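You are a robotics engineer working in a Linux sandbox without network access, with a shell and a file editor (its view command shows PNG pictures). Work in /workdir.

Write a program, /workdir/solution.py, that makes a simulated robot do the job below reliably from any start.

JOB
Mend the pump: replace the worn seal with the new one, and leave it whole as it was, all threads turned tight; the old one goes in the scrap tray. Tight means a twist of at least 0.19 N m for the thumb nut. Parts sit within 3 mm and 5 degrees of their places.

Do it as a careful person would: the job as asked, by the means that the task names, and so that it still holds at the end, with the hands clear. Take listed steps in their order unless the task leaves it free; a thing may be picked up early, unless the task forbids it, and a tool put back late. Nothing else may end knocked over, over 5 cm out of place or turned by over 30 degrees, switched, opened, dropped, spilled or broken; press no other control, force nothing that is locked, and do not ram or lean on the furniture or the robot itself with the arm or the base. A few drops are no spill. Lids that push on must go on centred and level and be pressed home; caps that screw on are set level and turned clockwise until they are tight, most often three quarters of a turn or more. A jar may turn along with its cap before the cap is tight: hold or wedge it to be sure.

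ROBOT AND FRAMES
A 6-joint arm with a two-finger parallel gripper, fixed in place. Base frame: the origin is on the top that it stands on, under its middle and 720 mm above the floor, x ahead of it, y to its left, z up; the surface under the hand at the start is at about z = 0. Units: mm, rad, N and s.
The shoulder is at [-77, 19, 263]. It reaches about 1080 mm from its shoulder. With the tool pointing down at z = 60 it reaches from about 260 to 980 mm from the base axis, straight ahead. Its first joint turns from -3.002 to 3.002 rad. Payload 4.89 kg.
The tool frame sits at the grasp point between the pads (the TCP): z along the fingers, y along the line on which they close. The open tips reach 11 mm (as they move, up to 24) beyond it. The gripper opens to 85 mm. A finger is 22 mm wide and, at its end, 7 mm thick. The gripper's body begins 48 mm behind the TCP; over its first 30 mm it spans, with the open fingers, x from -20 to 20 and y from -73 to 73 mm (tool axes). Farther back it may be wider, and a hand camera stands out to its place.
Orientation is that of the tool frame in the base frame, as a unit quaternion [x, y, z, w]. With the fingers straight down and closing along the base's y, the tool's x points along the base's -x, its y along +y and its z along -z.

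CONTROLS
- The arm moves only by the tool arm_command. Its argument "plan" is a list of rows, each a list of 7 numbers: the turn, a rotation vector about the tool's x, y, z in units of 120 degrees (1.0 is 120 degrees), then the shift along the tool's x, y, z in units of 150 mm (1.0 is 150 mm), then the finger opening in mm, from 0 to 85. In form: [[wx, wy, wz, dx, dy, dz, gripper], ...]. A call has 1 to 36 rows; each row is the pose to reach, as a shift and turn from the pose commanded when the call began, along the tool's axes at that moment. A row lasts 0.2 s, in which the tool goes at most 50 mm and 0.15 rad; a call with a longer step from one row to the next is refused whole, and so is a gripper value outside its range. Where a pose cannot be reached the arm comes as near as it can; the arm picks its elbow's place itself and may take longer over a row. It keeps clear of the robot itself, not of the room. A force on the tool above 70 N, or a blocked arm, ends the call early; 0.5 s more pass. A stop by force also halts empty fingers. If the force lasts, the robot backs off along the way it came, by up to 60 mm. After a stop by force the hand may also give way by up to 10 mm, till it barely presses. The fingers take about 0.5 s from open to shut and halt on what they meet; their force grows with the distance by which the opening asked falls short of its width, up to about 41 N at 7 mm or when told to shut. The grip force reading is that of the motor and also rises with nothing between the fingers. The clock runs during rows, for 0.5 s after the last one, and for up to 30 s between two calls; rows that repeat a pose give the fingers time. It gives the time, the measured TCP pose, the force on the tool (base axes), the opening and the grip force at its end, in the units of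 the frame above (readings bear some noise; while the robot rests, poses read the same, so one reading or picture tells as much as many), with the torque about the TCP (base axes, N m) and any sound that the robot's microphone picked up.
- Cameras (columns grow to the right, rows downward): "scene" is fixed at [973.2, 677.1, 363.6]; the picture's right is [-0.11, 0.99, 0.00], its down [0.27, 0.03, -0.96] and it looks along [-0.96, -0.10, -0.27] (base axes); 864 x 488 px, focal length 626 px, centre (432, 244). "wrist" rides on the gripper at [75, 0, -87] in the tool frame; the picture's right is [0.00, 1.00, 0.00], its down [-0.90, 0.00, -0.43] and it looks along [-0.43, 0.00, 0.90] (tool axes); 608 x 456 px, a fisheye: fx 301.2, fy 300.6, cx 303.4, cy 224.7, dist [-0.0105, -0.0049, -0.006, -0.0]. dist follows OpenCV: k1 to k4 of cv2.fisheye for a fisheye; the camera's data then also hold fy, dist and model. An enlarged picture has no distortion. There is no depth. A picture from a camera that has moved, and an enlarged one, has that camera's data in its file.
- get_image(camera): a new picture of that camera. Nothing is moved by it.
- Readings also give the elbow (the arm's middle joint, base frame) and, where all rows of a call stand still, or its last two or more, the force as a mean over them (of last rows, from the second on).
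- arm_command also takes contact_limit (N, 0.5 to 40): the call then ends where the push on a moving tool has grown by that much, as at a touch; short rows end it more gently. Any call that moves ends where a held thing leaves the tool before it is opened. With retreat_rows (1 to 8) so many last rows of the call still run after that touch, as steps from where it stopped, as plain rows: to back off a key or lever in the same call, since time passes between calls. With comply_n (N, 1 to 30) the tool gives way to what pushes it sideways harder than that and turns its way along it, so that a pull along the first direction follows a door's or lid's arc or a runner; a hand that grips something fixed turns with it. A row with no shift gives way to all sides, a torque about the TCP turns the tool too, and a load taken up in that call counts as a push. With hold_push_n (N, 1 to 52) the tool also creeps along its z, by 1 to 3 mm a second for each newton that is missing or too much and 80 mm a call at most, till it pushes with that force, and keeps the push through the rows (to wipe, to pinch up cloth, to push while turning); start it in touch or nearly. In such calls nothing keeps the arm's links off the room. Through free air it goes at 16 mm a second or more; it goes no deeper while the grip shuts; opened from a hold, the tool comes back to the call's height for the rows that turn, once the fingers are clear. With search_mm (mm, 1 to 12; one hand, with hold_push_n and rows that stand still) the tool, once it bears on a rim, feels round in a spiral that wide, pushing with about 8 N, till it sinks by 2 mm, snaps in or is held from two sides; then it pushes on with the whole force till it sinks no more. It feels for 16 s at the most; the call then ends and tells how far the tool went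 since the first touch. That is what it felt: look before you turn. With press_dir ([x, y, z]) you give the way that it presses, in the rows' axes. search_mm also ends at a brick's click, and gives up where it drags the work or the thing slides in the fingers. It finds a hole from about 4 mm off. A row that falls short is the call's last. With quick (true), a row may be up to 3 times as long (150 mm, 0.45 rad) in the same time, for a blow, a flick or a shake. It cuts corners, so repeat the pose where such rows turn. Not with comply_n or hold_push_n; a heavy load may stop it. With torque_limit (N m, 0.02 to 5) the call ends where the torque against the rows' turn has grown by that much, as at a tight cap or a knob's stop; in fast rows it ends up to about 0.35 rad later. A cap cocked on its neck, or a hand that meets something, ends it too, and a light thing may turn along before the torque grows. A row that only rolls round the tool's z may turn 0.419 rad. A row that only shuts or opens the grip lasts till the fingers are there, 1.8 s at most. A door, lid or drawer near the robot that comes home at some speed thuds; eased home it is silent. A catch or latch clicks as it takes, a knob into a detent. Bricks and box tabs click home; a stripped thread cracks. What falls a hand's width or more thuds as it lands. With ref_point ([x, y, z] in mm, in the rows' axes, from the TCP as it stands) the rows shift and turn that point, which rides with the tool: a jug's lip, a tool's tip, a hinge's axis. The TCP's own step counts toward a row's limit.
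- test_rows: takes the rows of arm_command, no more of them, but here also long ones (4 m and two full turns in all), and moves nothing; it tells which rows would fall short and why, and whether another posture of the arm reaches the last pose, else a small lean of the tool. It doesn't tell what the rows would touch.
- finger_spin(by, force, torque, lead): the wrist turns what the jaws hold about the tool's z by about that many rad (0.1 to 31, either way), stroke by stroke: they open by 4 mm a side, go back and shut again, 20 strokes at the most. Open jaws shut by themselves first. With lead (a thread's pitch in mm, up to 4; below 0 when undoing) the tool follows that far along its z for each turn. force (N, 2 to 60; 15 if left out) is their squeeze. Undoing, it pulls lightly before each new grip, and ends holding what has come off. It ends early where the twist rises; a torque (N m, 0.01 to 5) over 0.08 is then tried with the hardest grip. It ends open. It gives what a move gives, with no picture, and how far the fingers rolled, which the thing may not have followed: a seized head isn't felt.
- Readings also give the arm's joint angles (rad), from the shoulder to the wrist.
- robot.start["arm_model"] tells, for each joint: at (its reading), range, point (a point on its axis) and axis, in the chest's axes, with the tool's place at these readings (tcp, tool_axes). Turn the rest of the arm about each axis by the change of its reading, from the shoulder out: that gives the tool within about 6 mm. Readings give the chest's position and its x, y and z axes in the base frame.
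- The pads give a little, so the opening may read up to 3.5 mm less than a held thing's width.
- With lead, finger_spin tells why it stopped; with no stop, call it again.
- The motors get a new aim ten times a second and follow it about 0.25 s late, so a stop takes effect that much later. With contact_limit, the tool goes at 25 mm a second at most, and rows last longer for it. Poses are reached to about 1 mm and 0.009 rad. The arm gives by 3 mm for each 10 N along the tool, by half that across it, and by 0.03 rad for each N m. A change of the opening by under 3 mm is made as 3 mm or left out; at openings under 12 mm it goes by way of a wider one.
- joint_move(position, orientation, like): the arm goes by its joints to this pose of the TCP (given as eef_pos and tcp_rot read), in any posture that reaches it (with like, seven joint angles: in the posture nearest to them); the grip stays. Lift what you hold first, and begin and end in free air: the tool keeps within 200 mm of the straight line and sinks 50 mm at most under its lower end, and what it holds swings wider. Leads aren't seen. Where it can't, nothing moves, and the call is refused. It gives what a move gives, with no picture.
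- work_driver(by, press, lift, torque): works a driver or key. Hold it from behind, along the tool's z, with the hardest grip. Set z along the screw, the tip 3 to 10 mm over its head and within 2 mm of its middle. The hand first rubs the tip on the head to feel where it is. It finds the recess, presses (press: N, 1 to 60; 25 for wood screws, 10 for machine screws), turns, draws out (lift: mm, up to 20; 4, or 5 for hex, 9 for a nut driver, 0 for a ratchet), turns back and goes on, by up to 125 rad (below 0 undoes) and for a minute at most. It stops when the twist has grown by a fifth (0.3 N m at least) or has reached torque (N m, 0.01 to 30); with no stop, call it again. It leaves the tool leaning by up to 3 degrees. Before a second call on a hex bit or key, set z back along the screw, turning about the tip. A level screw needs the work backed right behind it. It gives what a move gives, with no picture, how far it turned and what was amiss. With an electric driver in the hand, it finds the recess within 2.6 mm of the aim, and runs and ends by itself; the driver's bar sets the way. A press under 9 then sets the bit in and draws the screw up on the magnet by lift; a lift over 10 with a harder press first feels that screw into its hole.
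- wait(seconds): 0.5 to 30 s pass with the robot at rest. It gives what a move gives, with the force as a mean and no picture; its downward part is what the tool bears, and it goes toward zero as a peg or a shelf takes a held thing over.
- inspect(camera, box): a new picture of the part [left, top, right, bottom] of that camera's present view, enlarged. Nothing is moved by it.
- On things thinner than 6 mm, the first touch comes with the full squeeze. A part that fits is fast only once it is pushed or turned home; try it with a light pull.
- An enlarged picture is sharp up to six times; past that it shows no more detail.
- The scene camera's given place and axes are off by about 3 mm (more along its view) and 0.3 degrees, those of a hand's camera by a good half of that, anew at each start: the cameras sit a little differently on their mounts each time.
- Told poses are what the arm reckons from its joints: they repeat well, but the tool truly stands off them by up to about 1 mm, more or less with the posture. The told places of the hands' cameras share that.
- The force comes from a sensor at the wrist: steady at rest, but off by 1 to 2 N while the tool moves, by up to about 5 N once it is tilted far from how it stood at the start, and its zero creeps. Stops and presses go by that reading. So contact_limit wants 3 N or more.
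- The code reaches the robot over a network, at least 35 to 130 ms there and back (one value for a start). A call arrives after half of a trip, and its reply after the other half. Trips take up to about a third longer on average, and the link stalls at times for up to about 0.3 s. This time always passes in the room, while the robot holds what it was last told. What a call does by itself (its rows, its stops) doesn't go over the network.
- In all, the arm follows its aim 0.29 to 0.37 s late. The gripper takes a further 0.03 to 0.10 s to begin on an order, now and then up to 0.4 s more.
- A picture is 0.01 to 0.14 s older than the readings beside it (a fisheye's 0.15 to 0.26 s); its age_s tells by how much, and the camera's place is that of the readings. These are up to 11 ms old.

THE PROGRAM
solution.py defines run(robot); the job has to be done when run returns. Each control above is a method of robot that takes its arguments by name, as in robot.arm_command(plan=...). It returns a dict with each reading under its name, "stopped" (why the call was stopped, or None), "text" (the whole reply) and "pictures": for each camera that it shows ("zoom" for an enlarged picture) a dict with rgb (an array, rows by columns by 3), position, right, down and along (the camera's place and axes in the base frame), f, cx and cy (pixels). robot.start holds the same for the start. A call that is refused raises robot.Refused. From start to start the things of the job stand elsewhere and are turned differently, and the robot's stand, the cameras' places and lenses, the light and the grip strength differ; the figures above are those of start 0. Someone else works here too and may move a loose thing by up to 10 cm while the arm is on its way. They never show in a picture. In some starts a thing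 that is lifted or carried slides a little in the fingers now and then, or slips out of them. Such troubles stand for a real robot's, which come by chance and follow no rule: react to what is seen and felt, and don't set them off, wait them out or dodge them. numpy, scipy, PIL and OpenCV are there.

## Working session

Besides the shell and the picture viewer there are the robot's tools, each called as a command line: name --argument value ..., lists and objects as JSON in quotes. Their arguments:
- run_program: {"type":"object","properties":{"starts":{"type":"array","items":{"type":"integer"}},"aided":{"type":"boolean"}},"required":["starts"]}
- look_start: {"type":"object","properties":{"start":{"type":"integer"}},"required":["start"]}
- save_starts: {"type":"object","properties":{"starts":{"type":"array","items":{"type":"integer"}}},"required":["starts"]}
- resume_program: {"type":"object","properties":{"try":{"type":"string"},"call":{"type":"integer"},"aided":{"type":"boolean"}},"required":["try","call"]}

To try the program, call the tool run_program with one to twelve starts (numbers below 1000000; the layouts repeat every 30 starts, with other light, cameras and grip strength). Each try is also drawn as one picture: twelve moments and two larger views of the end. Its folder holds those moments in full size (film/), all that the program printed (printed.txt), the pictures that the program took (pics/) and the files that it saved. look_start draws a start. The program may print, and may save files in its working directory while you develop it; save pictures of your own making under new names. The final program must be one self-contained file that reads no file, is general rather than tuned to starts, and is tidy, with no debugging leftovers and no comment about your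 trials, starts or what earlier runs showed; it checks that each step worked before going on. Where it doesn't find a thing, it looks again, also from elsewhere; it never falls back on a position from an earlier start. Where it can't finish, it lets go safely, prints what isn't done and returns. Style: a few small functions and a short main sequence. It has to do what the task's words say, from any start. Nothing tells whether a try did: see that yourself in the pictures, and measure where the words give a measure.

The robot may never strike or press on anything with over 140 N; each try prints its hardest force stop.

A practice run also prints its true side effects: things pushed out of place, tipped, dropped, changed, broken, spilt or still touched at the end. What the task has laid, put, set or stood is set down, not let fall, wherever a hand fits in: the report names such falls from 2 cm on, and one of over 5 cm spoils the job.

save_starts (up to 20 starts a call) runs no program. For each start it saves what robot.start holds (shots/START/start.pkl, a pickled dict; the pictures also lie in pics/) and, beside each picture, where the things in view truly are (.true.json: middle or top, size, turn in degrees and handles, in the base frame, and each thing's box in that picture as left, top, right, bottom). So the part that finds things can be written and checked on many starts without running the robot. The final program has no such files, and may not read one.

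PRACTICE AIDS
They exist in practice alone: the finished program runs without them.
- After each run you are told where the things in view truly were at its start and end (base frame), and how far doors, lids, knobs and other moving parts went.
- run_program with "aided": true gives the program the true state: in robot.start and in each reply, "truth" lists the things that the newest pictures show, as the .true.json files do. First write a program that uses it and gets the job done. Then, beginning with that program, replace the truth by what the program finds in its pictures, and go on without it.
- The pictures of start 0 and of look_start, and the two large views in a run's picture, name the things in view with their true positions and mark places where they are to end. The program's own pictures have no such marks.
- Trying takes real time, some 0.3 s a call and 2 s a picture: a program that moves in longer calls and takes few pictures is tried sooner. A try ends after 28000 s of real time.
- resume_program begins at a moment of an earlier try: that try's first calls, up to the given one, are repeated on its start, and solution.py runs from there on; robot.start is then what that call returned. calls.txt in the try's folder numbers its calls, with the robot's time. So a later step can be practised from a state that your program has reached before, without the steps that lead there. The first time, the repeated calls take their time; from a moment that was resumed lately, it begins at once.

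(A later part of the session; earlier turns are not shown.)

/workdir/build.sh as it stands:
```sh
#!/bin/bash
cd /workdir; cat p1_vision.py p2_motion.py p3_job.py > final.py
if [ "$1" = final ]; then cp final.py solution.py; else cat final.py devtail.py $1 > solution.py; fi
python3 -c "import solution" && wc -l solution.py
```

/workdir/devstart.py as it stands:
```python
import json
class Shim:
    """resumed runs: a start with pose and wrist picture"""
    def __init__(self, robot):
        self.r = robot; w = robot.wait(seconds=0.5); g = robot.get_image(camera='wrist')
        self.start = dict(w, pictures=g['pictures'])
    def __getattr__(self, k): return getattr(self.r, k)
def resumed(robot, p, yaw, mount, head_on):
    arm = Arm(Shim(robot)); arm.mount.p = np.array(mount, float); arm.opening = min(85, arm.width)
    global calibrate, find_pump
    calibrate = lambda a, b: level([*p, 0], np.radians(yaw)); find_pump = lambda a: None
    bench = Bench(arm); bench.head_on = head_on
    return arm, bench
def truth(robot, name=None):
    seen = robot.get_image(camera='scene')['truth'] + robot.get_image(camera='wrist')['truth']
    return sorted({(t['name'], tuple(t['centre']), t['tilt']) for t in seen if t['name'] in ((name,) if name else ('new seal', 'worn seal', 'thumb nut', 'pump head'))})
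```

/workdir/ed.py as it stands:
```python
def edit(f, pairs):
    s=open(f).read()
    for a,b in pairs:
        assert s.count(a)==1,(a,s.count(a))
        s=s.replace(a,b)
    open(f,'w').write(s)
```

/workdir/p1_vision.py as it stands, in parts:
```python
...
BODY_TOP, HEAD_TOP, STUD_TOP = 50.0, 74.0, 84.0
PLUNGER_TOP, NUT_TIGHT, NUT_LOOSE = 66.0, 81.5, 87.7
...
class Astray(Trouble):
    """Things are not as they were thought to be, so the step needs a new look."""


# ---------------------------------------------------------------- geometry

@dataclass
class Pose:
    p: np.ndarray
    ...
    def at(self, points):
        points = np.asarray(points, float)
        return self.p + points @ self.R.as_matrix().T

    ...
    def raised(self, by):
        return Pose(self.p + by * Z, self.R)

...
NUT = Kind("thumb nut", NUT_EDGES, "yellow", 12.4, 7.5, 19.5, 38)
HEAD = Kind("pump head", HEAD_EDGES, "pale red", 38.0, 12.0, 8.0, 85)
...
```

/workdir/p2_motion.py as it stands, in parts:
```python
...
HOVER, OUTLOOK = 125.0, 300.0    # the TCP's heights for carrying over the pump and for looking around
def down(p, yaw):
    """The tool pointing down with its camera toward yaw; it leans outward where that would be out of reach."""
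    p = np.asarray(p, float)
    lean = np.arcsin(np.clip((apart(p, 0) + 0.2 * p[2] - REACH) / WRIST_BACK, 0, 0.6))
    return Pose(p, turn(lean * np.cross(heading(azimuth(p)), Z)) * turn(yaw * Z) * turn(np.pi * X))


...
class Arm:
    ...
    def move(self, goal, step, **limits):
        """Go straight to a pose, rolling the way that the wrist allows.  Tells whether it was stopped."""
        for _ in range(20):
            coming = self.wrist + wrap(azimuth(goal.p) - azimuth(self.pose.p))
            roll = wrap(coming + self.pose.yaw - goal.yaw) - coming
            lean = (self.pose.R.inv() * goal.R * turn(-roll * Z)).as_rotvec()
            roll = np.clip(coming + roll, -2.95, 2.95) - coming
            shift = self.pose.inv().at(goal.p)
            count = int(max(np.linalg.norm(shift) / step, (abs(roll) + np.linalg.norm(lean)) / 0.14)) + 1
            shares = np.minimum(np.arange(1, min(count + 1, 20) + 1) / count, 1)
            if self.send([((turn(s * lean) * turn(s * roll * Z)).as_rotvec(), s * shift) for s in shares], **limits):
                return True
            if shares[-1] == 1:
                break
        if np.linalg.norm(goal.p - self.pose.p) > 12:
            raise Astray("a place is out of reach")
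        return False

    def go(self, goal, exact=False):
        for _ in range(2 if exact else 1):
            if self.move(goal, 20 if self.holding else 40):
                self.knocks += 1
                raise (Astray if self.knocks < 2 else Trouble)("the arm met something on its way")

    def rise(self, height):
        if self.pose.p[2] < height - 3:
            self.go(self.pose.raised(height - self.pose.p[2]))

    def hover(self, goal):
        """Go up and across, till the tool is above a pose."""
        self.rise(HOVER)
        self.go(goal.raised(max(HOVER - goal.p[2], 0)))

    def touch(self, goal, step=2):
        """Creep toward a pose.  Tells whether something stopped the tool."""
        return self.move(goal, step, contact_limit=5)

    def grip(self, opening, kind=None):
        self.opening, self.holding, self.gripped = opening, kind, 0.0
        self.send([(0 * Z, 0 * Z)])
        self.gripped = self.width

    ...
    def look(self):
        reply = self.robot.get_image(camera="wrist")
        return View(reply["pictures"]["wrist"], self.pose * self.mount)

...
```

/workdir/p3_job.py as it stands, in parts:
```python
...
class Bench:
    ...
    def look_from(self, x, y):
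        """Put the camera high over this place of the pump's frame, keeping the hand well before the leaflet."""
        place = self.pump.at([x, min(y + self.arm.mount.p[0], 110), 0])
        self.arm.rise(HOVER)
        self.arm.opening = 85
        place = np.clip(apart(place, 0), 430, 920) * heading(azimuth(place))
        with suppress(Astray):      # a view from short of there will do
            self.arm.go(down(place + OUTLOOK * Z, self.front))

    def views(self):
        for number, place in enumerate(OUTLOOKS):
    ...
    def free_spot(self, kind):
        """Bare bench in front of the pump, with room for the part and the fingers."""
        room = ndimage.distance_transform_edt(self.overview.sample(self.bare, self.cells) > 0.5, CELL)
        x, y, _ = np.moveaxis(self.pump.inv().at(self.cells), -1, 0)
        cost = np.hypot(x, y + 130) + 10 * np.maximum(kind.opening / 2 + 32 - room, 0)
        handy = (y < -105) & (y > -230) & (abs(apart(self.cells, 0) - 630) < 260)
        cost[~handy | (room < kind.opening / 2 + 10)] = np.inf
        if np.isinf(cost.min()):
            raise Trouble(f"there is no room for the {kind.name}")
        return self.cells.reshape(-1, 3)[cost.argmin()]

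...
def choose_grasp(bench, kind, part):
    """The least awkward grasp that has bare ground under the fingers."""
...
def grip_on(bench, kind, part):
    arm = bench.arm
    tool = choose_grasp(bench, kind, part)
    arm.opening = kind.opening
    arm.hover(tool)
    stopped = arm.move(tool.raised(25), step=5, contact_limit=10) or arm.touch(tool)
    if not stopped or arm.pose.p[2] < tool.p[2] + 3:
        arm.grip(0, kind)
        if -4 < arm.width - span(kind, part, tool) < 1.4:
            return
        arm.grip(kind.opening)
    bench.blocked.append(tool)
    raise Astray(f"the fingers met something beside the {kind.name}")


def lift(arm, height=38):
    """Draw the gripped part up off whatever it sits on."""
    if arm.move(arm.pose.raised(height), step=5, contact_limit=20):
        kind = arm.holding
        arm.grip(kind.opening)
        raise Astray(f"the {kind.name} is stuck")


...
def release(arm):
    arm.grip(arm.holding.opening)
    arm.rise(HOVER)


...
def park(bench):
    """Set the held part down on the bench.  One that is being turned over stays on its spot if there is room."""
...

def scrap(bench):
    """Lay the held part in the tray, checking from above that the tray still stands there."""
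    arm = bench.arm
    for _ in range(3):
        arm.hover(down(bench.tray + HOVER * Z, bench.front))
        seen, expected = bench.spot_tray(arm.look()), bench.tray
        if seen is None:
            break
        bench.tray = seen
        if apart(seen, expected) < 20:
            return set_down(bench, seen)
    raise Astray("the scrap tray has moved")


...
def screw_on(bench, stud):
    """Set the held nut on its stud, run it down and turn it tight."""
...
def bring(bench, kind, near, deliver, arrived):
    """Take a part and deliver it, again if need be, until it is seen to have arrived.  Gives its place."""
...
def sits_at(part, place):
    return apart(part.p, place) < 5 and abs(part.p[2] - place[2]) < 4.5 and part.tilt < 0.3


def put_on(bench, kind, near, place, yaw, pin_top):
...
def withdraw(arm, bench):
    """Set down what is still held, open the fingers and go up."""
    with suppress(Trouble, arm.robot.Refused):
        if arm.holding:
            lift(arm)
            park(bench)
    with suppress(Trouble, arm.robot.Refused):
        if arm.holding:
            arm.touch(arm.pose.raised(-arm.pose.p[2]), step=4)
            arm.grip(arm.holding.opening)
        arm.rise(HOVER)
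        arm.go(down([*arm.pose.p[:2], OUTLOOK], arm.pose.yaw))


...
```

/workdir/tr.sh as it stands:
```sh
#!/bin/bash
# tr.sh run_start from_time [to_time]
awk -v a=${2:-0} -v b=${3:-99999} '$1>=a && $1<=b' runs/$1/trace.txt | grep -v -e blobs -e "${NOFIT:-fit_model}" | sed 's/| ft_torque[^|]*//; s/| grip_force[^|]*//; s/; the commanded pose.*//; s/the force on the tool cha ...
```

```bash
cd /workdir && python3 - <<'E'
from ed import edit
edit('p1_vision.py',[('''so the step needs a new look."""

''','''so the step needs a new look."""


class OutOfReach(Astray):
    """The arm fell short of a pose."""

''')])
edit('p2_motion.py',[('raise Astray("a place is out of reach")','raise OutOfReach("a place is out of reach")'),
('''    def rise(self, height):
        if self.pose.p[2] < height - 3:
            self.go(self.pose.raised(height - self.pose.p[2]))
''','''    def rise(self, height):
        """Go straight up; a leaning tool is put upright if the arm gets in its own way."""
        if self.pose.p[2] < height - 3:
            try:
                self.go(self.pose.raised(height - self.pose.p[2]))
            except OutOfReach:
                self.go(down([*self.pose.p[:2], height], self.pose.yaw))
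''')])
edit('p3_job.py',[
('''        with suppress(Astray):      # a view from short of there will do''','''        with suppress(OutOfReach):      # a view from short of there will do'''),
('''        """Bare bench in front of the pump, with room for the part and the fingers."""''',
'''        """Bare bench with room for the part and the fingers: the head before the pump, small parts out of its way."""'''),
('''        cost = np.hypot(x, y + 130) + ''','''        cost = np.hypot(abs(x) - 140 * (kind is not HEAD), y + 130) + '''),
('''    tool = choose_grasp(bench, kind, part)
    arm.opening''','''    tool = choose_grasp(bench, kind, part)
    bench.blocked.append(tool)      # until it has worked
    arm.opening'''),
('''< 1.4:
            return
        arm.grip(kind.opening)
    bench.blocked.append(tool)
''','''< 1.4:
            bench.blocked.pop()
            return
        arm.grip(kind.opening)
'''),
('''def scrap(bench):''','''def let_go(bench):
    """Set down whatever is still held: on a free spot, or else right below the hand."""
    arm = bench.arm
    with suppress(Trouble):
        if arm.holding:
            park(bench)
    with suppress(Astray):
        if arm.holding:
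            arm.touch(arm.pose.raised(-arm.pose.p[2]), step=4)
            release(arm)


def scrap(bench):'''),
('''            with suppress(Astray):
                if arm.holding:
                    park(bench)
        near =''','''            let_go(bench)
        near ='''),
('''    """Set down what is still held, open the fingers and go up."""
    with suppress(Trouble, arm.robot.Refused):
        if arm.holding:
            lift(arm)
            park(bench)
    with suppress(Trouble, arm.robot.Refused):
        if arm.holding:
            arm.touch(arm.pose.raised(-arm.pose.p[2]), step=4)
            arm.grip(arm.holding.opening)
        arm.rise(HOVER)
''','''    """Set down what is still held and take the hand clear."""
    with suppress(Trouble, arm.robot.Refused):
        if arm.holding:
            lift(arm)
            let_go(bench)
    with suppress(Trouble, arm.robot.Refused):
        arm.rise(HOVER)
''')])
E
./build.sh; awk 'length>120 {print FILENAME": "FNR": "$0}' p?_*.py; grep -n "" runs/041_start147/calls.txt | awk '$2>436 && $2<445' | head; ls d*.py; cat d4.py
```

```text
1089 solution.py
241:241 436.3 s arm_command
242:242 438.6 s arm_command
243:243 440.2 s arm_command
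244:244 442.2 s arm_command
245:245 442.3 s get_image
246:246 443.5 s wait
247:247 443.6 s inspect
d1.py
d10.py
d2.py
d3.py
d4.py
d5.py
d6.py
d7.py
d8.py
d9.py
dev.py
devstart.py
devtail.py
def upset(bench, kind, p, times):
    arm = bench.arm; part = bench.find(kind, np.array(p, float)); part.p[2] = bench.ground(part.p) + kind.half; part.R = turn(np.pi * X)
    for k in range(times):
        grip_on(bench, kind, part); arm.held = arm.pose.inv() * part; lift(arm); park(bench)
        part = bench.left; bench.left = None; seen = bench.find(kind, part.p); part.p = np.append(seen.p[:2], kind.radius)
        _log('UPSET', kind.name, _f(seen))
def run(robot):
    arm, bench = resumed(robot, (162.6, 615.1), 44.9, (76.7, 1.1, -89.4), False)
    upset(bench, NUT, (207, 477, 7.5), 2); upset(bench, NUT, (254, 524, 7.5), 1); upset(bench, NEW_SEAL, (203, 595, 15), 2)
    _log('=== upset done')
    seal_seat = bench.pump.at((BODY_TOP + NEW_SEAL.half) * Z); head_seat = bench.pump.at((BODY_TOP + HEAD.half) * Z)
    put_on(bench, NEW_SEAL, None, seal_seat, bench.front - np.pi / 2, PLUNGER_TOP)
    put_on(bench, HEAD, np.array([346, 524, 12.]), head_seat, bench.front, STUD_TOP)
    bench.head_on = True
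    for stud in bench.studs:
        bring(bench, NUT, None, lambda: screw_on(bench, stud), lambda part: sits_at(part, stud + NUT_TIGHT * Z))
        bench.fitted.append(stud)
    check_pump(bench); withdraw(arm, bench)
```

```bash
cd /workdir && cat > d11.py <<'E'
def run(robot):
    arm, bench = resumed(robot, (319.7, -550.7), -90.0, (75.6, 1.5, -88.4), False)
    head_seat = bench.pump.at((BODY_TOP + HEAD.half) * Z)
    try:
        put_on(bench, HEAD, np.array([301.6, -536.5, 62.]), head_seat, bench.front, STUD_TOP)
        bench.head_on = True
        for stud in bench.studs:
            bring(bench, NUT, np.array([178., -606, 7.5]), lambda: screw_on(bench, stud), lambda part: sits_at(part, stud + NUT_TIGHT * Z))
            bench.dealt_with.append(stud)
    except Trouble as e: print('TROUBLE', e)
    withdraw(arm, bench)
E
./build.sh "devstart.py d11.py"
```

```text
1116 solution.py
```

resume_program --try "041_start147" --call 243

```text
start 147: the program ran to its end; ended at 909 s after 264 calls; force stops 0; side effects: pp nut0 on the floor; picture: runs/042_start147/film.png
truly, at the start (base frame, mm): new seal middle [228.0, -566.0, 6.0], turned 151.0 degrees; pump head middle [320.0, -550.0, 62.0], turned -90.0 degrees; thumb nut middle [320.0, -522.0, 82.0], turned -90.0 degrees; thumb nut middle [320.0, -578.0, 82.0], turned -90.0 degrees; scrap top [300.0, -770.0, 4.0], turned -93.0 degrees; seal rest middle [280.0, -350.0, 7.0], turned -86.0 degrees; vacuum gauge middle [280.0, -107.0, 27.0], turned -90.0 degrees; bleed screw middle [360.0, -107.0, 23.0], turned -90.0 degrees; green cartridge middle [297.0, -45.0, 46.0], turned -90.0 degrees; yellow cartridge middle [343.0, -45.0, 46.0], turned -90.0 degrees; blue cartridge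 middle [251.0, -45.0, 46.0], turned -90.0 degrees; red cartridge middle [389.0, -45.0, 46.0], turned -90.0 degrees; fittings holder middle [320.0, -45.0, 8.0], turned -90.0 degrees
truly, at the end (base frame, mm): pump head middle [320.0, -550.0, 62.0], turned -90.0 degrees; thumb nut middle [320.0, -522.0, 82.0], turned 102.0 degrees; worn seal middle [298.0, -770.0, 10.0], turned -135.0 degrees; scrap top [300.0, -770.0, 4.0], turned -93.0 degrees; leaflet middle [585.0, -649.0, 133.0], turned -90.0 degrees; scrap tray middle [300.0, -770.0, 11.0], turned -93.0 degrees; seal rest middle [280.0, -350.0, 7.0], turned -86.0 degrees
Trying again: the pump head sits askew in the fingers.
Trying again: the pump head sits askew in the fingers.
Trying again: the pump head is not in the fingers.
Trying again: the pump head sits askew in the fingers.
Trying again: the pump head sits askew in the fingers.
TROUBLE the thumb nut was not found
```

```bash
cd /workdir && ./tr.sh 042_start147 0 999 | cut -c1-200 | head -90
```

```text
454.4 c5 find  pump head [ 301.6 -536.5   62. ] -> <[ 152.8 -515.    13.7] y-136.8 t179.4> 
454.4 c5 choose_grasp  pump head <[ 152.8 -515.    12.3] y-136.8 t179.4> -> <[ 155.1 -517.5   19. ] y133.2 t135.0> 
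470.7 c9 grip_on  pump head <[ 152.8 -515.    12.3] y-136.8 t179.4> -> None 
473.8 c11 look_in_hand -> None lean 136.1 w 76.0
473.8 c11 seat RAISED the pump head sits askew in the fingers
473.8 c11 in place? <[ 147.  -509.1   16.4] y133.0 t134.2> 23.3 [ -36.6 -167.7   12. ]
485.1 c15    ! eef_pos: [105.1, -673.0, 30.6] | ft_force: [-0.3, -0.4, -3.4] | w: 76.0 | stopped in row 8: touch
487.9 c17 set_down  [ 111.7 -672.7    0. ] -> None 
498.5 c22 find  pump head [ 111.  -672.8   12. ] -> <[ 113.1 -674.    29.3] y90.1 t90.1> 
498.5 c22 choose_grasp  pump head <[ 113.1 -674.    26.1] y90.1 t90.1> -> <[ 116.6 -674.    29.5] y-179.9 t135.0> 
512.7 c26 grip_on  pump head <[ 113.1 -674.    26.1] y90.1 t90.1> -> None 
515.6 c28 look_in_hand -> None lean 46.9 w 76.0
515.6 c28 seat RAISED the pump head sits askew in the fingers
515.6 c28 in place? <[ 108.5 -674.1   17.2] y-179.6 t134.2> 20.5 [ 123.3 -208.2   12. ]
521.2 c30    ! eef_pos: [182.5, -523.7, 124.8] | ft_force: [0.2, -0.2, -5.0] | w: 76.0 | out of reach, approached as far as the arm can: row 12 (row 12: the arm would meet the robot's body; 
526.8 c32    ! eef_pos: [186.9, -514.8, 18.3] | ft_force: [0.1, -0.2, -4.1] | w: 76.0 | stopped in row 15: touch
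529.4 c34    ! eef_pos: [186.5, -515.2, 95.7] | ft_force: [0.2, 0.0, -0.7] | w: 85.2 | out of reach, approached as far as the arm can: row 3 (row 3: the arm would meet the robot's body; shor
531.5 c35 set_down  [ 189.7 -514.7    0. ] -> None 
540.2 c39 find  pump head [ 187.  -515.3   12. ] -> <[ 190.3 -514.    14.8] y-89.9 t0.6> 
540.2 c39 choose_grasp  pump head <[ 190.3 -514.    14.8] y-89.9 t0.6> -> <[ 190.3 -514.    22.8] y-179.9 t180.0> 
554.5 c43 grip_on  pump head <[ 190.3 -514.    14.8] y-89.9 t0.6> -> None 
557.6 c45 look_in_hand -> None lean -0.2 w 76.0
561.5 c47    ! eef_pos: [259.4, -533.4, 125.2] | ft_force: [-0.4, -0.3, 0.3] | w: 0.0 | stopped in row 4: the held thing left the tool
563.0 c48 seat RAISED the pump head is not in the fingers
583.7 c56 find  pump head [ 259.8 -533.4   12. ] -> <[ 163.9 -703.8   13.8] y-28.6 t179.5> 
583.7 c56 choose_grasp  pump head <[ 163.9 -703.8   12.4] y-28.6 t179.5> -> <[ 162.2 -706.8   19. ] y-118.6 t135.0> 
600.0 c60 grip_on  pump head <[ 163.9 -703.8   12.4] y-28.6 t179.5> -> None 
602.9 c62 look_in_hand -> None lean -135.5 w 76.0
602.9 c62 seat RAISED the pump head sits askew in the fingers
602.9 c62 in place? <[ 167.7 -697.3   16.7] y-118.3 t134.5> -0.5 [ 152.3 -155.4   12. ]
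609.3 c64    ! eef_pos: [167.5, -697.5, 31.1] | ft_force: [0.6, -2.1, -2.6] | w: 76.0 | stopped in row 8: touch
624.1 c71 find  pump head [ 164.9 -702.1   12. ] -> <[ 164.6 -703.5   27.6] y-28.3 t90.9> 
624.1 c71 choose_grasp  pump head <[ 164.6 -703.5   26.1] y-28.3 t90.9> -> <[ 162.9 -706.6   29.6] y-118.3 t135.0> 
640.1 c75 grip_on  pump head <[ 164.6 -703.5   26.1] y-28.3 t90.9> -> None 
643.1 c77 look_in_hand -> None lean -44.7 w 76.0
643.1 c77 seat RAISED the pump head sits askew in the fingers
643.1 c77 in place? <[ 166.7 -699.2   16.2] y-118.1 t135.3> -0.5 [ 151.8 -155.    12. ]
650.8 c79    ! eef_pos: [166.9, -699.5, 18.6] | ft_force: [1.2, -1.8, -3.3] | w: 76.0 | stopped in row 15: touch
665.7 c86 find  pump head [ 163.5 -703.6   12. ] -> <[ 166.5 -703.    13.4] y-28.6 t0.7> 
665.7 c86 choose_grasp  pump head <[ 166.5 -703.    13.4] y-28.6 t0.7> -> <[ 166.5 -703.    21.4] y-118.6 t180.0> 
680.6 c90 grip_on  pump head <[ 166.5 -703.    13.4] y-28.6 t0.7> -> None 
683.7 c92 look_in_hand -> None lean -0.2 w 76.0
690.5 c95 look_in_hand -> None lean -0.3 w 76.0
699.2 c99    ! eef_pos: [319.5, -550.7, 71.3] | ft_force: [-0.2, -0.5, -2.4] | w: 76.0 | stopped in row 2: touch
699.2 c99 seat  [ 319.7 -550.7   62. ] -3.14 84.00 -> None err [0.4 0.2 0.3]
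711.1 c105 find  pump head [ 319.3 -551.3   62. ] -> <[ 320.1 -551.5   62.9] y-90.0 t0.3> 
711.1 c105 bring  pump head [ 301.6 -536.5   62. ]   -> [ 320.1 -551.5   62.9] 
723.9 c110 find  thumb nut [ 178.  -606.     7.5] -> <[ 154.6 -599.9    7.8] y-1.3 t0.4> 
723.9 c110 choose_grasp  thumb nut <[ 154.6 -599.9    7.8] y-1.3 t0.4> -> <[ 154.6 -599.9   27.3] y165.0 t180.0> 
736.0 c114 grip_on  thumb nut <[ 154.6 -599.9    7.8] y-1.3 t0.4> -> None 
739.1 c116 look_in_hand -> None lean 0.3 w 24.4
745.9 c119 look_in_hand -> None lean 0.3 w 24.4
751.0 c122    ! eef_pos: [320.1, -522.6, 107.5] | ft_force: [-0.5, -1.1, 0.9] | w: 24.4 | stopped in row 7: touch
751.0 c122 seat  [ 319.7 -522.7   87.7] -3.14 84.00 -> None err [ 0.2  0.2 -0.2]
830.2 c153    ! eef_pos: [320.1, -522.7, 102.1] | ft_force: [-0.6, -1.9, 0.4] | w: 24.4 | stopped in row 33: the torque grew by the amount asked
836.0 c157 zero -0.06
844.0 c165 final_twist  [ 319.7 -522.7    0. ] 81.70 -> True twist 0.28
855.3 c171 find  thumb nut [ 319.6 -522.5   81.5] -> <[ 319.8 -523.    80.3] y-0.4 t0.7> 
855.3 c171 bring  thumb nut [ 178.  -606.     7.5]   -> [ 319.8 -523.    80.3] 
907.0 c195 find RAISED the thumb nut was not found
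907.0 c195 bring RAISED the thumb nut was not found
```

View /workdir/runs/042_start147/film.png

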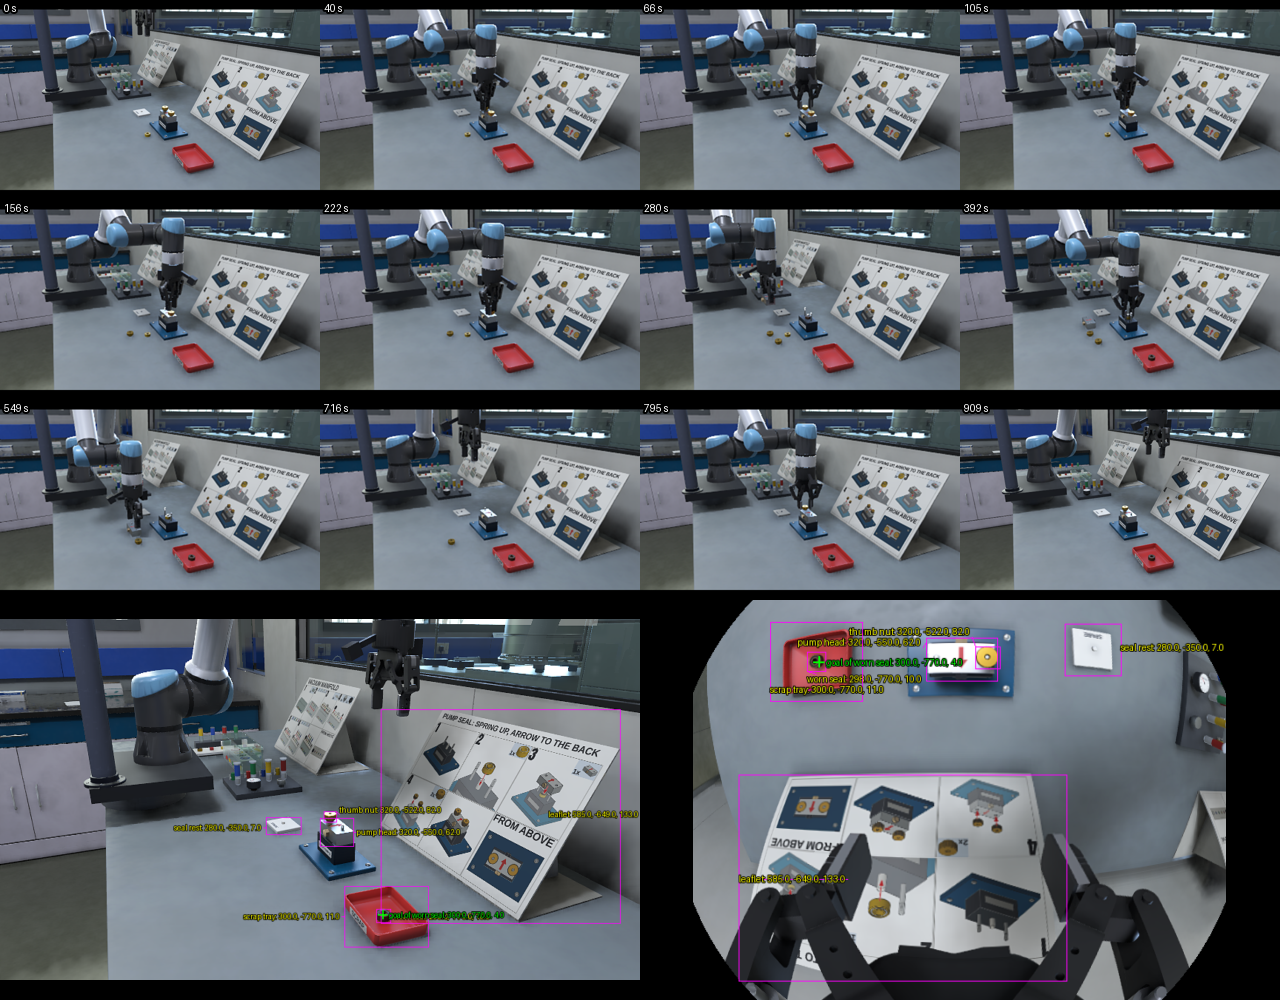

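```bash
cd /workdir && ./build.sh
```

```text
1089 solution.py
```

run_program --starts '[154,155,156,157,158,159,160,161,162,163,164,165]'

```text
start 154: the program ran to its end; ended at 823 s after 468 calls; force stops 0; side effects: none; picture: runs/043_start154/film.png
truly, at the start (base frame, mm): new seal middle [566.0, -355.0, 6.0], turned -165.0 degrees; pump head middle [686.0, -233.0, 62.0], turned -45.0 degrees; thumb nut middle [666.0, -214.0, 82.0], turned -45.0 degrees; thumb nut middle [706.0, -253.0, 82.0], turned -45.0 degrees; scrap top [827.0, -403.0, 4.0], turned -48.0 degrees; seal rest middle [516.0, -120.0, 7.0], turned -41.0 degrees; leaflet middle [723.0, -31.0, 133.0], turned -38.0 degrees
truly, at the end (base frame, mm): pump head middle [686.0, -233.0, 62.0], turned -45.0 degrees; thumb nut middle [666.0, -214.0, 82.0], turned -113.0 degrees; thumb nut middle [706.0, -253.0, 82.0], turned -111.0 degrees; worn seal middle [828.0, -404.0, 10.0], turned 0.0 degrees; scrap top [827.0, -403.0, 4.0], turned -48.0 degrees; leaflet middle [723.0, -31.0, 133.0], turned -38.0 degrees; seal rest middle [516.0, -120.0, 7.0], turned -41.0 degrees; scrap tray middle [827.0, -403.0, 11.0], turned -48.0 degrees
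Trying again: the thumb nut is not in the fingers.
Trying again: the pump head is not in the fingers.
The pump is mended.

start 155: the program ran to its end; ended at 702 s after 421 calls; force stops 0; side effects: pp nut1 on the floor; picture: runs/043_start155/film.png
truly, at the start (base frame, mm): new seal middle [310.0, 557.0, 6.0], turned 114.0 degrees; pump head middle [269.0, 651.0, 62.0], turned 45.0 degrees; thumb nut middle [249.0, 631.0, 82.0], turned 45.0 degrees; thumb nut middle [289.0, 670.0, 82.0], turned 45.0 degrees; scrap top [438.0, 792.0, 4.0], turned 42.0 degrees; red cartridge middle [-137.0, 342.0, 46.0], turned 45.0 degrees; yellow cartridge middle [-105.0, 310.0, 46.0], turned 45.0 degrees; bleed screw middle [-73.0, 366.0, 23.0], turned 45.0 degrees; yellow stopcock middle [-174.0, 301.0, 23.0], turned 45.0 degrees; green cartridge middle [-72.0, 277.0, 46.0], turned 45.0 degrees; blue stopcock middle [-142.0, 269.0, 23.0], turned 45.0 degrees; vacuum gauge middle [-16.0, 309.0, 27.0], turned 45.0 degrees; fittings holder middle [-88.0, 293.0, 8.0], turned 45.0 degrees; blue cartridge middle [-40.0, 245.0, 46.0], turned 45.0 degrees; red stopcock middle [-109.0, 236.0, 23.0], turned 45.0 degrees; green stopcock middle [-77.0, 204.0, 23.0], turned 45.0 degrees
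truly, at the end (base frame, mm): pump head middle [269.0, 651.0, 62.0], turned 45.0 degrees; thumb nut middle [249.0, 631.0, 82.0], turned 49.0 degrees; worn seal middle [440.0, 792.0, 10.0], turned 90.0 degrees; scrap top [438.0, 792.0, 4.0], turned 42.0 degrees; leaflet middle [76.0, 828.0, 133.0], turned 49.0 degrees; seal rest middle [156.0, 481.0, 7.0], turned 49.0 degrees; scrap tray middle [438.0, 792.0, 11.0], turned 42.0 degrees
Trying again: the pump head is not in the fingers.
Trying again: the thumb nut is not in the fingers.
Stopped: the thumb nut was not found.  Not done: nuts on and tight.

start 156: the program ran to its end; ended at 824 s after 445 calls; force stops 0; side effects: none; picture: runs/043_start156/film.png
truly, at the start (base frame, mm): new seal middle [140.0, 708.0, 6.0], turned -172.0 degrees; pump head middle [233.0, 686.0, 62.0], turned 45.0 degrees; thumb nut middle [214.0, 666.0, 82.0], turned 45.0 degrees; thumb nut middle [253.0, 706.0, 82.0], turned 45.0 degrees; scrap top [403.0, 827.0, 4.0], turned 42.0 degrees; seal rest middle [120.0, 516.0, 7.0], turned 49.0 degrees; vacuum gauge middle [-52.0, 344.0, 27.0], turned 45.0 degrees; blue cartridge middle [-75.0, 280.0, 46.0], turned 45.0 degrees
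truly, at the end (base frame, mm): pump head middle [233.0, 686.0, 62.0], turned 45.0 degrees; thumb nut middle [214.0, 666.0, 82.0], turned -27.0 degrees; thumb nut middle [253.0, 706.0, 82.0], turned -10.0 degrees; worn seal middle [404.0, 828.0, 10.0], turned 0.0 degrees; scrap top [403.0, 827.0, 4.0], turned 42.0 degrees; leaflet middle [33.0, 801.0, 133.0], turned 42.0 degrees; seal rest middle [120.0, 516.0, 7.0], turned 49.0 degrees; scrap tray middle [403.0, 827.0, 11.0], turned 42.0 degrees
Trying again: the thumb nut is not in the fingers.
The pump is mended.

start 157: the program ran to its end; ended at 786 s after 424 calls; force stops 0; side effects: none; picture: runs/043_start157/film.png
truly, at the start (base frame, mm): new seal middle [158.0, 568.0, 6.0], turned -97.0 degrees; pump head middle [198.0, 651.0, 62.0], turned 45.0 degrees; thumb nut middle [178.0, 631.0, 82.0], turned 45.0 degrees; thumb nut middle [218.0, 670.0, 82.0], turned 45.0 degrees; scrap top [368.0, 792.0, 4.0], turned 42.0 degrees; leaflet middle [-48.0, 708.0, 133.0], turned 55.0 degrees; seal rest middle [85.0, 481.0, 7.0], turned 49.0 degrees; bleed screw middle [-144.0, 366.0, 23.0], turned 45.0 degrees; vacuum gauge middle [-87.0, 309.0, 27.0], turned 45.0 degrees; red cartridge middle [-208.0, 342.0, 46.0], turned 45.0 degrees; yellow cartridge middle [-175.0, 310.0, 46.0], turned 45.0 degrees; green cartridge middle [-143.0, 277.0, 46.0], turned 45.0 degrees
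truly, at the end (base frame, mm): pump head middle [198.0, 651.0, 62.0], turned 45.0 degrees; thumb nut middle [178.0, 631.0, 82.0], turned -13.0 degrees; thumb nut middle [218.0, 670.0, 82.0], turned 42.0 degrees; worn seal middle [370.0, 791.0, 10.0], turned 90.0 degrees; scrap top [368.0, 792.0, 4.0], turned 42.0 degrees; leaflet middle [-48.0, 708.0, 133.0], turned 55.0 degrees; seal rest middle [85.0, 481.0, 7.0], turned 49.0 degrees; scrap tray middle [368.0, 792.0, 11.0], turned 42.0 degrees
The pump is mended.

start 158: the program ran to its end; ended at 801 s after 430 calls; force stops 0; side effects: none; picture: runs/043_start158/film.png
truly, at the start (base frame, mm): new seal middle [595.0, -159.0, 6.0], turned 157.0 degrees; pump head middle [686.0, -233.0, 62.0], turned -45.0 degrees; thumb nut middle [666.0, -214.0, 82.0], turned -45.0 degrees; thumb nut middle [706.0, -253.0, 82.0], turned -45.0 degrees; scrap top [827.0, -403.0, 4.0], turned -48.0 degrees
truly, at the end (base frame, mm): pump head middle [685.0, -233.0, 62.0], turned -45.0 degrees; thumb nut middle [666.0, -214.0, 82.0], turned -16.0 degrees; thumb nut middle [706.0, -253.0, 82.0], turned -107.0 degrees; worn seal middle [827.0, -404.0, 10.0], turned -90.0 degrees; scrap top [827.0, -403.0, 4.0], turned -48.0 degrees; leaflet middle [867.0, -119.0, 133.0], turned -58.0 degrees; seal rest middle [516.0, -120.0, 7.0], turned -41.0 degrees; scrap tray middle [827.0, -403.0, 11.0], turned -48.0 degrees
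Trying again: the thumb nut is not in the fingers.
The pump is mended.

start 159: the program ran to its end; ended at 760 s after 427 calls; force stops 0; side effects: none; picture: runs/043_start159/film.png
truly, at the start (base frame, mm): new seal middle [147.0, 395.0, 6.0], turned 166.0 degrees; pump head middle [198.0, 651.0, 62.0], turned 45.0 degrees; thumb nut middle [178.0, 631.0, 82.0], turned 45.0 degrees; thumb nut middle [218.0, 670.0, 82.0], turned 45.0 degrees; scrap top [368.0, 792.0, 4.0], turned 42.0 degrees; seal rest middle [85.0, 481.0, 7.0], turned 49.0 degrees; vacuum gauge middle [-87.0, 309.0, 27.0], turned 45.0 degrees; bleed screw middle [-144.0, 366.0, 23.0], turned 45.0 degrees; leaflet middle [69.0, 815.0, 133.0], turned 33.0 degrees; green cartridge middle [-143.0, 277.0, 46.0], turned 45.0 degrees; blue cartridge middle [-110.0, 245.0, 46.0], turned 45.0 degrees; yellow cartridge middle [-175.0, 310.0, 46.0], turned 45.0 degrees; red cartridge middle [-208.0, 342.0, 46.0], turned 45.0 degrees; fittings holder middle [-159.0, 293.0, 8.0], turned 45.0 degrees
truly, at the end (base frame, mm): pump head middle [198.0, 651.0, 62.0], turned 45.0 degrees; thumb nut middle [178.0, 631.0, 82.0], turned -38.0 degrees; thumb nut middle [218.0, 670.0, 82.0], turned 74.0 degrees; worn seal middle [370.0, 791.0, 10.0], turned 90.0 degrees; scrap top [368.0, 792.0, 4.0], turned 42.0 degrees; leaflet middle [69.0, 815.0, 133.0], turned 33.0 degrees; seal rest middle [85.0, 481.0, 7.0], turned 49.0 degrees; scrap tray middle [368.0, 792.0, 11.0], turned 42.0 degrees
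The pump is mended.

start 160: the program ran to its end; ended at 746 s after 425 calls; force stops 0; side effects: none; picture: runs/043_start160/film.png
truly, at the start (base frame, mm): new seal middle [160.0, 595.0, 6.0], turned -12.0 degrees; pump head middle [269.0, 651.0, 62.0], turned 45.0 degrees; thumb nut middle [249.0, 631.0, 82.0], turned 45.0 degrees; thumb nut middle [288.0, 670.0, 82.0], turned 45.0 degrees; scrap top [438.0, 792.0, 4.0], turned 42.0 degrees
truly, at the end (base frame, mm): pump head middle [268.0, 650.0, 62.0], turned 45.0 degrees; thumb nut middle [249.0, 631.0, 82.0], turned -32.0 degrees; thumb nut middle [288.0, 670.0, 82.0], turned 79.0 degrees; worn seal middle [439.0, 793.0, 10.0], turned 90.0 degrees; scrap top [438.0, 792.0, 4.0], turned 42.0 degrees; leaflet middle [80.0, 752.0, 133.0], turned 46.0 degrees; seal rest middle [156.0, 481.0, 7.0], turned 49.0 degrees; scrap tray middle [438.0, 792.0, 11.0], turned 42.0 degrees
The pump is mended.

start 161: the program ran to its end; ended at 768 s after 433 calls; force stops 0; side effects: none; picture: runs/043_start161/film.png
truly, at the start (base frame, mm): new seal middle [456.0, 574.0, 6.0], turned 129.0 degrees; pump head middle [269.0, 651.0, 62.0], turned 45.0 degrees; thumb nut middle [249.0, 631.0, 82.0], turned 45.0 degrees; thumb nut middle [289.0, 670.0, 82.0], turned 45.0 degrees; scrap top [438.0, 792.0, 4.0], turned 42.0 degrees; seal rest middle [156.0, 481.0, 7.0], turned 49.0 degrees; leaflet middle [98.0, 751.0, 133.0], turned 35.0 degrees
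truly, at the end (base frame, mm): pump head middle [269.0, 650.0, 62.0], turned 45.0 degrees; thumb nut middle [249.0, 631.0, 82.0], turned 52.0 degrees; thumb nut middle [289.0, 670.0, 82.0], turned -29.0 degrees; worn seal middle [441.0, 791.0, 10.0], turned 89.0 degrees; scrap top [438.0, 792.0, 4.0], turned 42.0 degrees; leaflet middle [98.0, 751.0, 133.0], turned 35.0 degrees; seal rest middle [156.0, 481.0, 7.0], turned 49.0 degrees; scrap tray middle [438.0, 792.0, 11.0], turned 42.0 degrees
The pump is mended.

start 162: the program ran to its end; ended at 749 s after 414 calls; force stops 0; side effects: none; picture: runs/043_start162/film.png
truly, at the start (base frame, mm): new seal middle [290.0, 700.0, 6.0], turned 135.0 degrees; pump head middle [233.0, 615.0, 62.0], turned 45.0 degrees; thumb nut middle [214.0, 595.0, 82.0], turned 45.0 degrees; thumb nut middle [253.0, 635.0, 82.0], turned 45.0 degrees; scrap top [403.0, 757.0, 4.0], turned 42.0 degrees; red cartridge middle [-173.0, 307.0, 46.0], turned 45.0 degrees; bleed screw middle [-108.0, 330.0, 23.0], turned 45.0 degrees; yellow cartridge middle [-140.0, 274.0, 46.0], turned 45.0 degrees; yellow stopcock middle [-209.0, 266.0, 23.0], turned 45.0 degrees; green cartridge middle [-107.0, 242.0, 46.0], turned 45.0 degrees; vacuum gauge middle [-52.0, 274.0, 27.0], turned 45.0 degrees; blue stopcock middle [-177.0, 234.0, 23.0], turned 45.0 degrees
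truly, at the end (base frame, mm): pump head middle [233.0, 615.0, 62.0], turned 45.0 degrees; thumb nut middle [214.0, 595.0, 82.0], turned 36.0 degrees; thumb nut middle [253.0, 635.0, 82.0], turned 64.0 degrees; worn seal middle [404.0, 757.0, 10.0], turned 90.0 degrees; scrap top [403.0, 757.0, 4.0], turned 42.0 degrees; leaflet middle [101.0, 764.0, 133.0], turned 52.0 degrees; seal rest middle [120.0, 445.0, 7.0], turned 49.0 degrees; scrap tray middle [403.0, 757.0, 11.0], turned 42.0 degrees
Trying again: the thumb nut is not in the fingers.
The pump is mended.

start 163: the program ran to its end; ended at 784 s after 441 calls; force stops 0; side effects: none; picture: runs/043_start163/film.png
truly, at the start (base frame, mm): new seal middle [413.0, 619.0, 6.0], turned 165.0 degrees; pump head middle [233.0, 686.0, 62.0], turned 45.0 degrees; thumb nut middle [214.0, 666.0, 82.0], turned 45.0 degrees; thumb nut middle [253.0, 706.0, 82.0], turned 45.0 degrees; scrap top [326.0, 768.0, 4.0], turned 138.0 degrees; seal rest middle [120.0, 516.0, 7.0], turned 49.0 degrees
truly, at the end (base frame, mm): pump head middle [233.0, 686.0, 62.0], turned 45.0 degrees; thumb nut middle [214.0, 666.0, 82.0], turned -14.0 degrees; thumb nut middle [253.0, 706.0, 82.0], turned 47.0 degrees; worn seal middle [333.0, 761.0, 10.0], turned 90.0 degrees; scrap top [326.0, 768.0, 4.0], turned 138.0 degrees; leaflet middle [41.0, 794.0, 133.0], turned 53.0 degrees; scrap tray middle [326.0, 768.0, 11.0], turned 138.0 degrees; seal rest middle [120.0, 516.0, 7.0], turned 49.0 degrees
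Trying again: the pump head is not in the fingers.
The pump is mended.

start 164: the program ran to its end; ended at 904 s after 517 calls; force stops 0; side effects: none; picture: runs/043_start164/film.png
truly, at the start (base frame, mm): new seal middle [280.0, 528.0, 6.0], turned 14.0 degrees; pump head middle [233.0, 686.0, 62.0], turned 45.0 degrees; thumb nut middle [214.0, 666.0, 82.0], turned 45.0 degrees; thumb nut middle [253.0, 706.0, 82.0], turned 45.0 degrees; scrap top [403.0, 827.0, 4.0], turned 42.0 degrees; red cartridge middle [-173.0, 378.0, 46.0], turned 45.0 degrees; bleed screw middle [-108.0, 401.0, 23.0], turned 45.0 degrees; yellow cartridge middle [-140.0, 345.0, 46.0], turned 45.0 degrees; green cartridge middle [-107.0, 313.0, 46.0], turned 45.0 degrees; vacuum gauge middle [-52.0, 344.0, 27.0], turned 45.0 degrees; blue cartridge middle [-75.0, 280.0, 46.0], turned 45.0 degrees; yellow stopcock middle [-209.0, 337.0, 23.0], turned 45.0 degrees; fittings holder middle [-124.0, 329.0, 8.0], turned 45.0 degrees; blue stopcock middle [-177.0, 304.0, 23.0], turned 45.0 degrees; red stopcock middle [-144.0, 272.0, 23.0], turned 45.0 degrees; seal rest middle [120.0, 516.0, 7.0], turned 49.0 degrees
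truly, at the end (base frame, mm): pump head middle [233.0, 686.0, 62.0], turned 45.0 degrees; thumb nut middle [214.0, 666.0, 82.0], turned 61.0 degrees; thumb nut middle [253.0, 706.0, 82.0], turned -115.0 degrees; worn seal middle [404.0, 828.0, 10.0], turned -1.0 degrees; scrap top [403.0, 827.0, 4.0], turned 42.0 degrees; leaflet middle [75.0, 783.0, 133.0], turned 44.0 degrees; seal rest middle [120.0, 516.0, 7.0], turned 49.0 degrees; scrap tray middle [403.0, 827.0, 11.0], turned 42.0 degrees
Trying again: the thumb nut is not in the fingers.
Trying again: the pump head is not in the fingers.
Trying again: the pump head sits askew in the fingers.
Trying again: the pump head sits askew in the fingers.
The pump is mended.

start 165: the program ran to its end; ended at 713 s after 426 calls; force stops 0; side effects: none; picture: runs/043_start165/film.png
truly, at the start (base frame, mm): new seal middle [238.0, 464.0, 6.0], turned 90.0 degrees; pump head middle [233.0, 686.0, 62.0], turned 45.0 degrees; thumb nut middle [214.0, 666.0, 82.0], turned 45.0 degrees; thumb nut middle [253.0, 706.0, 82.0], turned 45.0 degrees; scrap top [403.0, 827.0, 4.0], turned 42.0 degrees; seal rest middle [120.0, 516.0, 7.0], turned 49.0 degrees
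truly, at the end (base frame, mm): pump head middle [233.0, 686.0, 62.0], turned 45.0 degrees; thumb nut middle [214.0, 666.0, 82.0], turned 58.0 degrees; thumb nut middle [253.0, 706.0, 82.0], turned -34.0 degrees; worn seal middle [404.0, 826.0, 10.0], turned 0.0 degrees; scrap top [403.0, 827.0, 4.0], turned 42.0 degrees; leaflet middle [73.0, 899.0, 133.0], turned 45.0 degrees; seal rest middle [120.0, 516.0, 7.0], turned 49.0 degrees; scrap tray middle [403.0, 827.0, 11.0], turned 42.0 degrees
The pump is mended.
```

```bash
cd /workdir; python3 slips.py 043; ./tr.sh 043_start155 560 702 | cut -c1-200
```

```text
043_start154  109.2 + 2.3 thumb nut [-28.  -0. 154.] -> [-27.   0.  87.] d   1 t1.0
043_start154  315.9 + 2.3 pump head [-0. -0. 98.] -> [ 1.  1. 63.] d   1 t0.6
043_start155  418.1 + 5.4 pump head [  31. -158.  125.] -> [  54. -177.   14.] d  29 t0.8
043_start155 639.4 [-139. -130.  126.] 699.8 c325 find RAISED the thumb nut was not found
043_start156  232.3 + 2.1 thumb nut [ 28.  -0. 150.] -> [27. -1. 87.] d   1 t0.7
043_start158  638.5 +138.0 thumb nut [nan nan nan] -> [-178. -176.    6.] d nan t1.1
043_start162  117.9 + 6.7 thumb nut [-87. -69. 138.] -> [-113.  -84.    7.] d  29 t1.2
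043_start163  419.0 +54.4 pump head [nan nan nan] -> [ -40. -218.   15.] d nan t0.6
043_start164  216.1 + 1.8 thumb nut [ 28.  -1. 148.] -> [28. -0. 87.] d   1 t1.0
043_start164  460.7 + 6.8 pump head [  3. -69. 125.] -> [-16. -73.  14.] d  20 t172.9
12
585.0 c264    ! eef_pos: [249.0, 630.9, 102.6] | ft_force: [-1.0, -1.4, 0.7] | w: 24.9 | stopped in row 33: the torque grew by the amount asked
590.2 c268 zero 0.01
601.7 c281 final_twist  [248.8 631.2  -0. ] 81.70 -> True twist 0.35
612.7 c287 find  thumb nut [248.6 631.1  81.5] -> <[249.1 631.5  80.2] y0.1 t0.6> 
612.7 c287 bring  thumb nut [460.5 657.9   7.4]   -> [249.1 631.5  80.2] 
621.5 c291 find  thumb nut [262.5 460.7   6.4] -> <[262.3 460.9   6.1] y-0.0 t0.8> 
621.5 c291 choose_grasp  thumb nut <[262.3 460.9   7.6] y-0.0 t0.8> -> <[262.3 460.9  27.1] y15.1 t180.0> 
633.9 c295 grip_on  thumb nut <[262.3 460.9   7.6] y-0.0 t0.8> -> None 
636.9 c297 look_in_hand -> None lean 1.1 w 24.4
639.4 c298    ! eef_pos: [262.2, 460.6, 125.6] | ft_force: [0.2, -0.5, -0.6] | w: 0.0 | stopped in row 5: the held thing left the tool
640.5 c299 seat RAISED the thumb nut is not in the fingers
699.8 c325 find RAISED the thumb nut was not found
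699.8 c325 bring RAISED the thumb nut was not found
```

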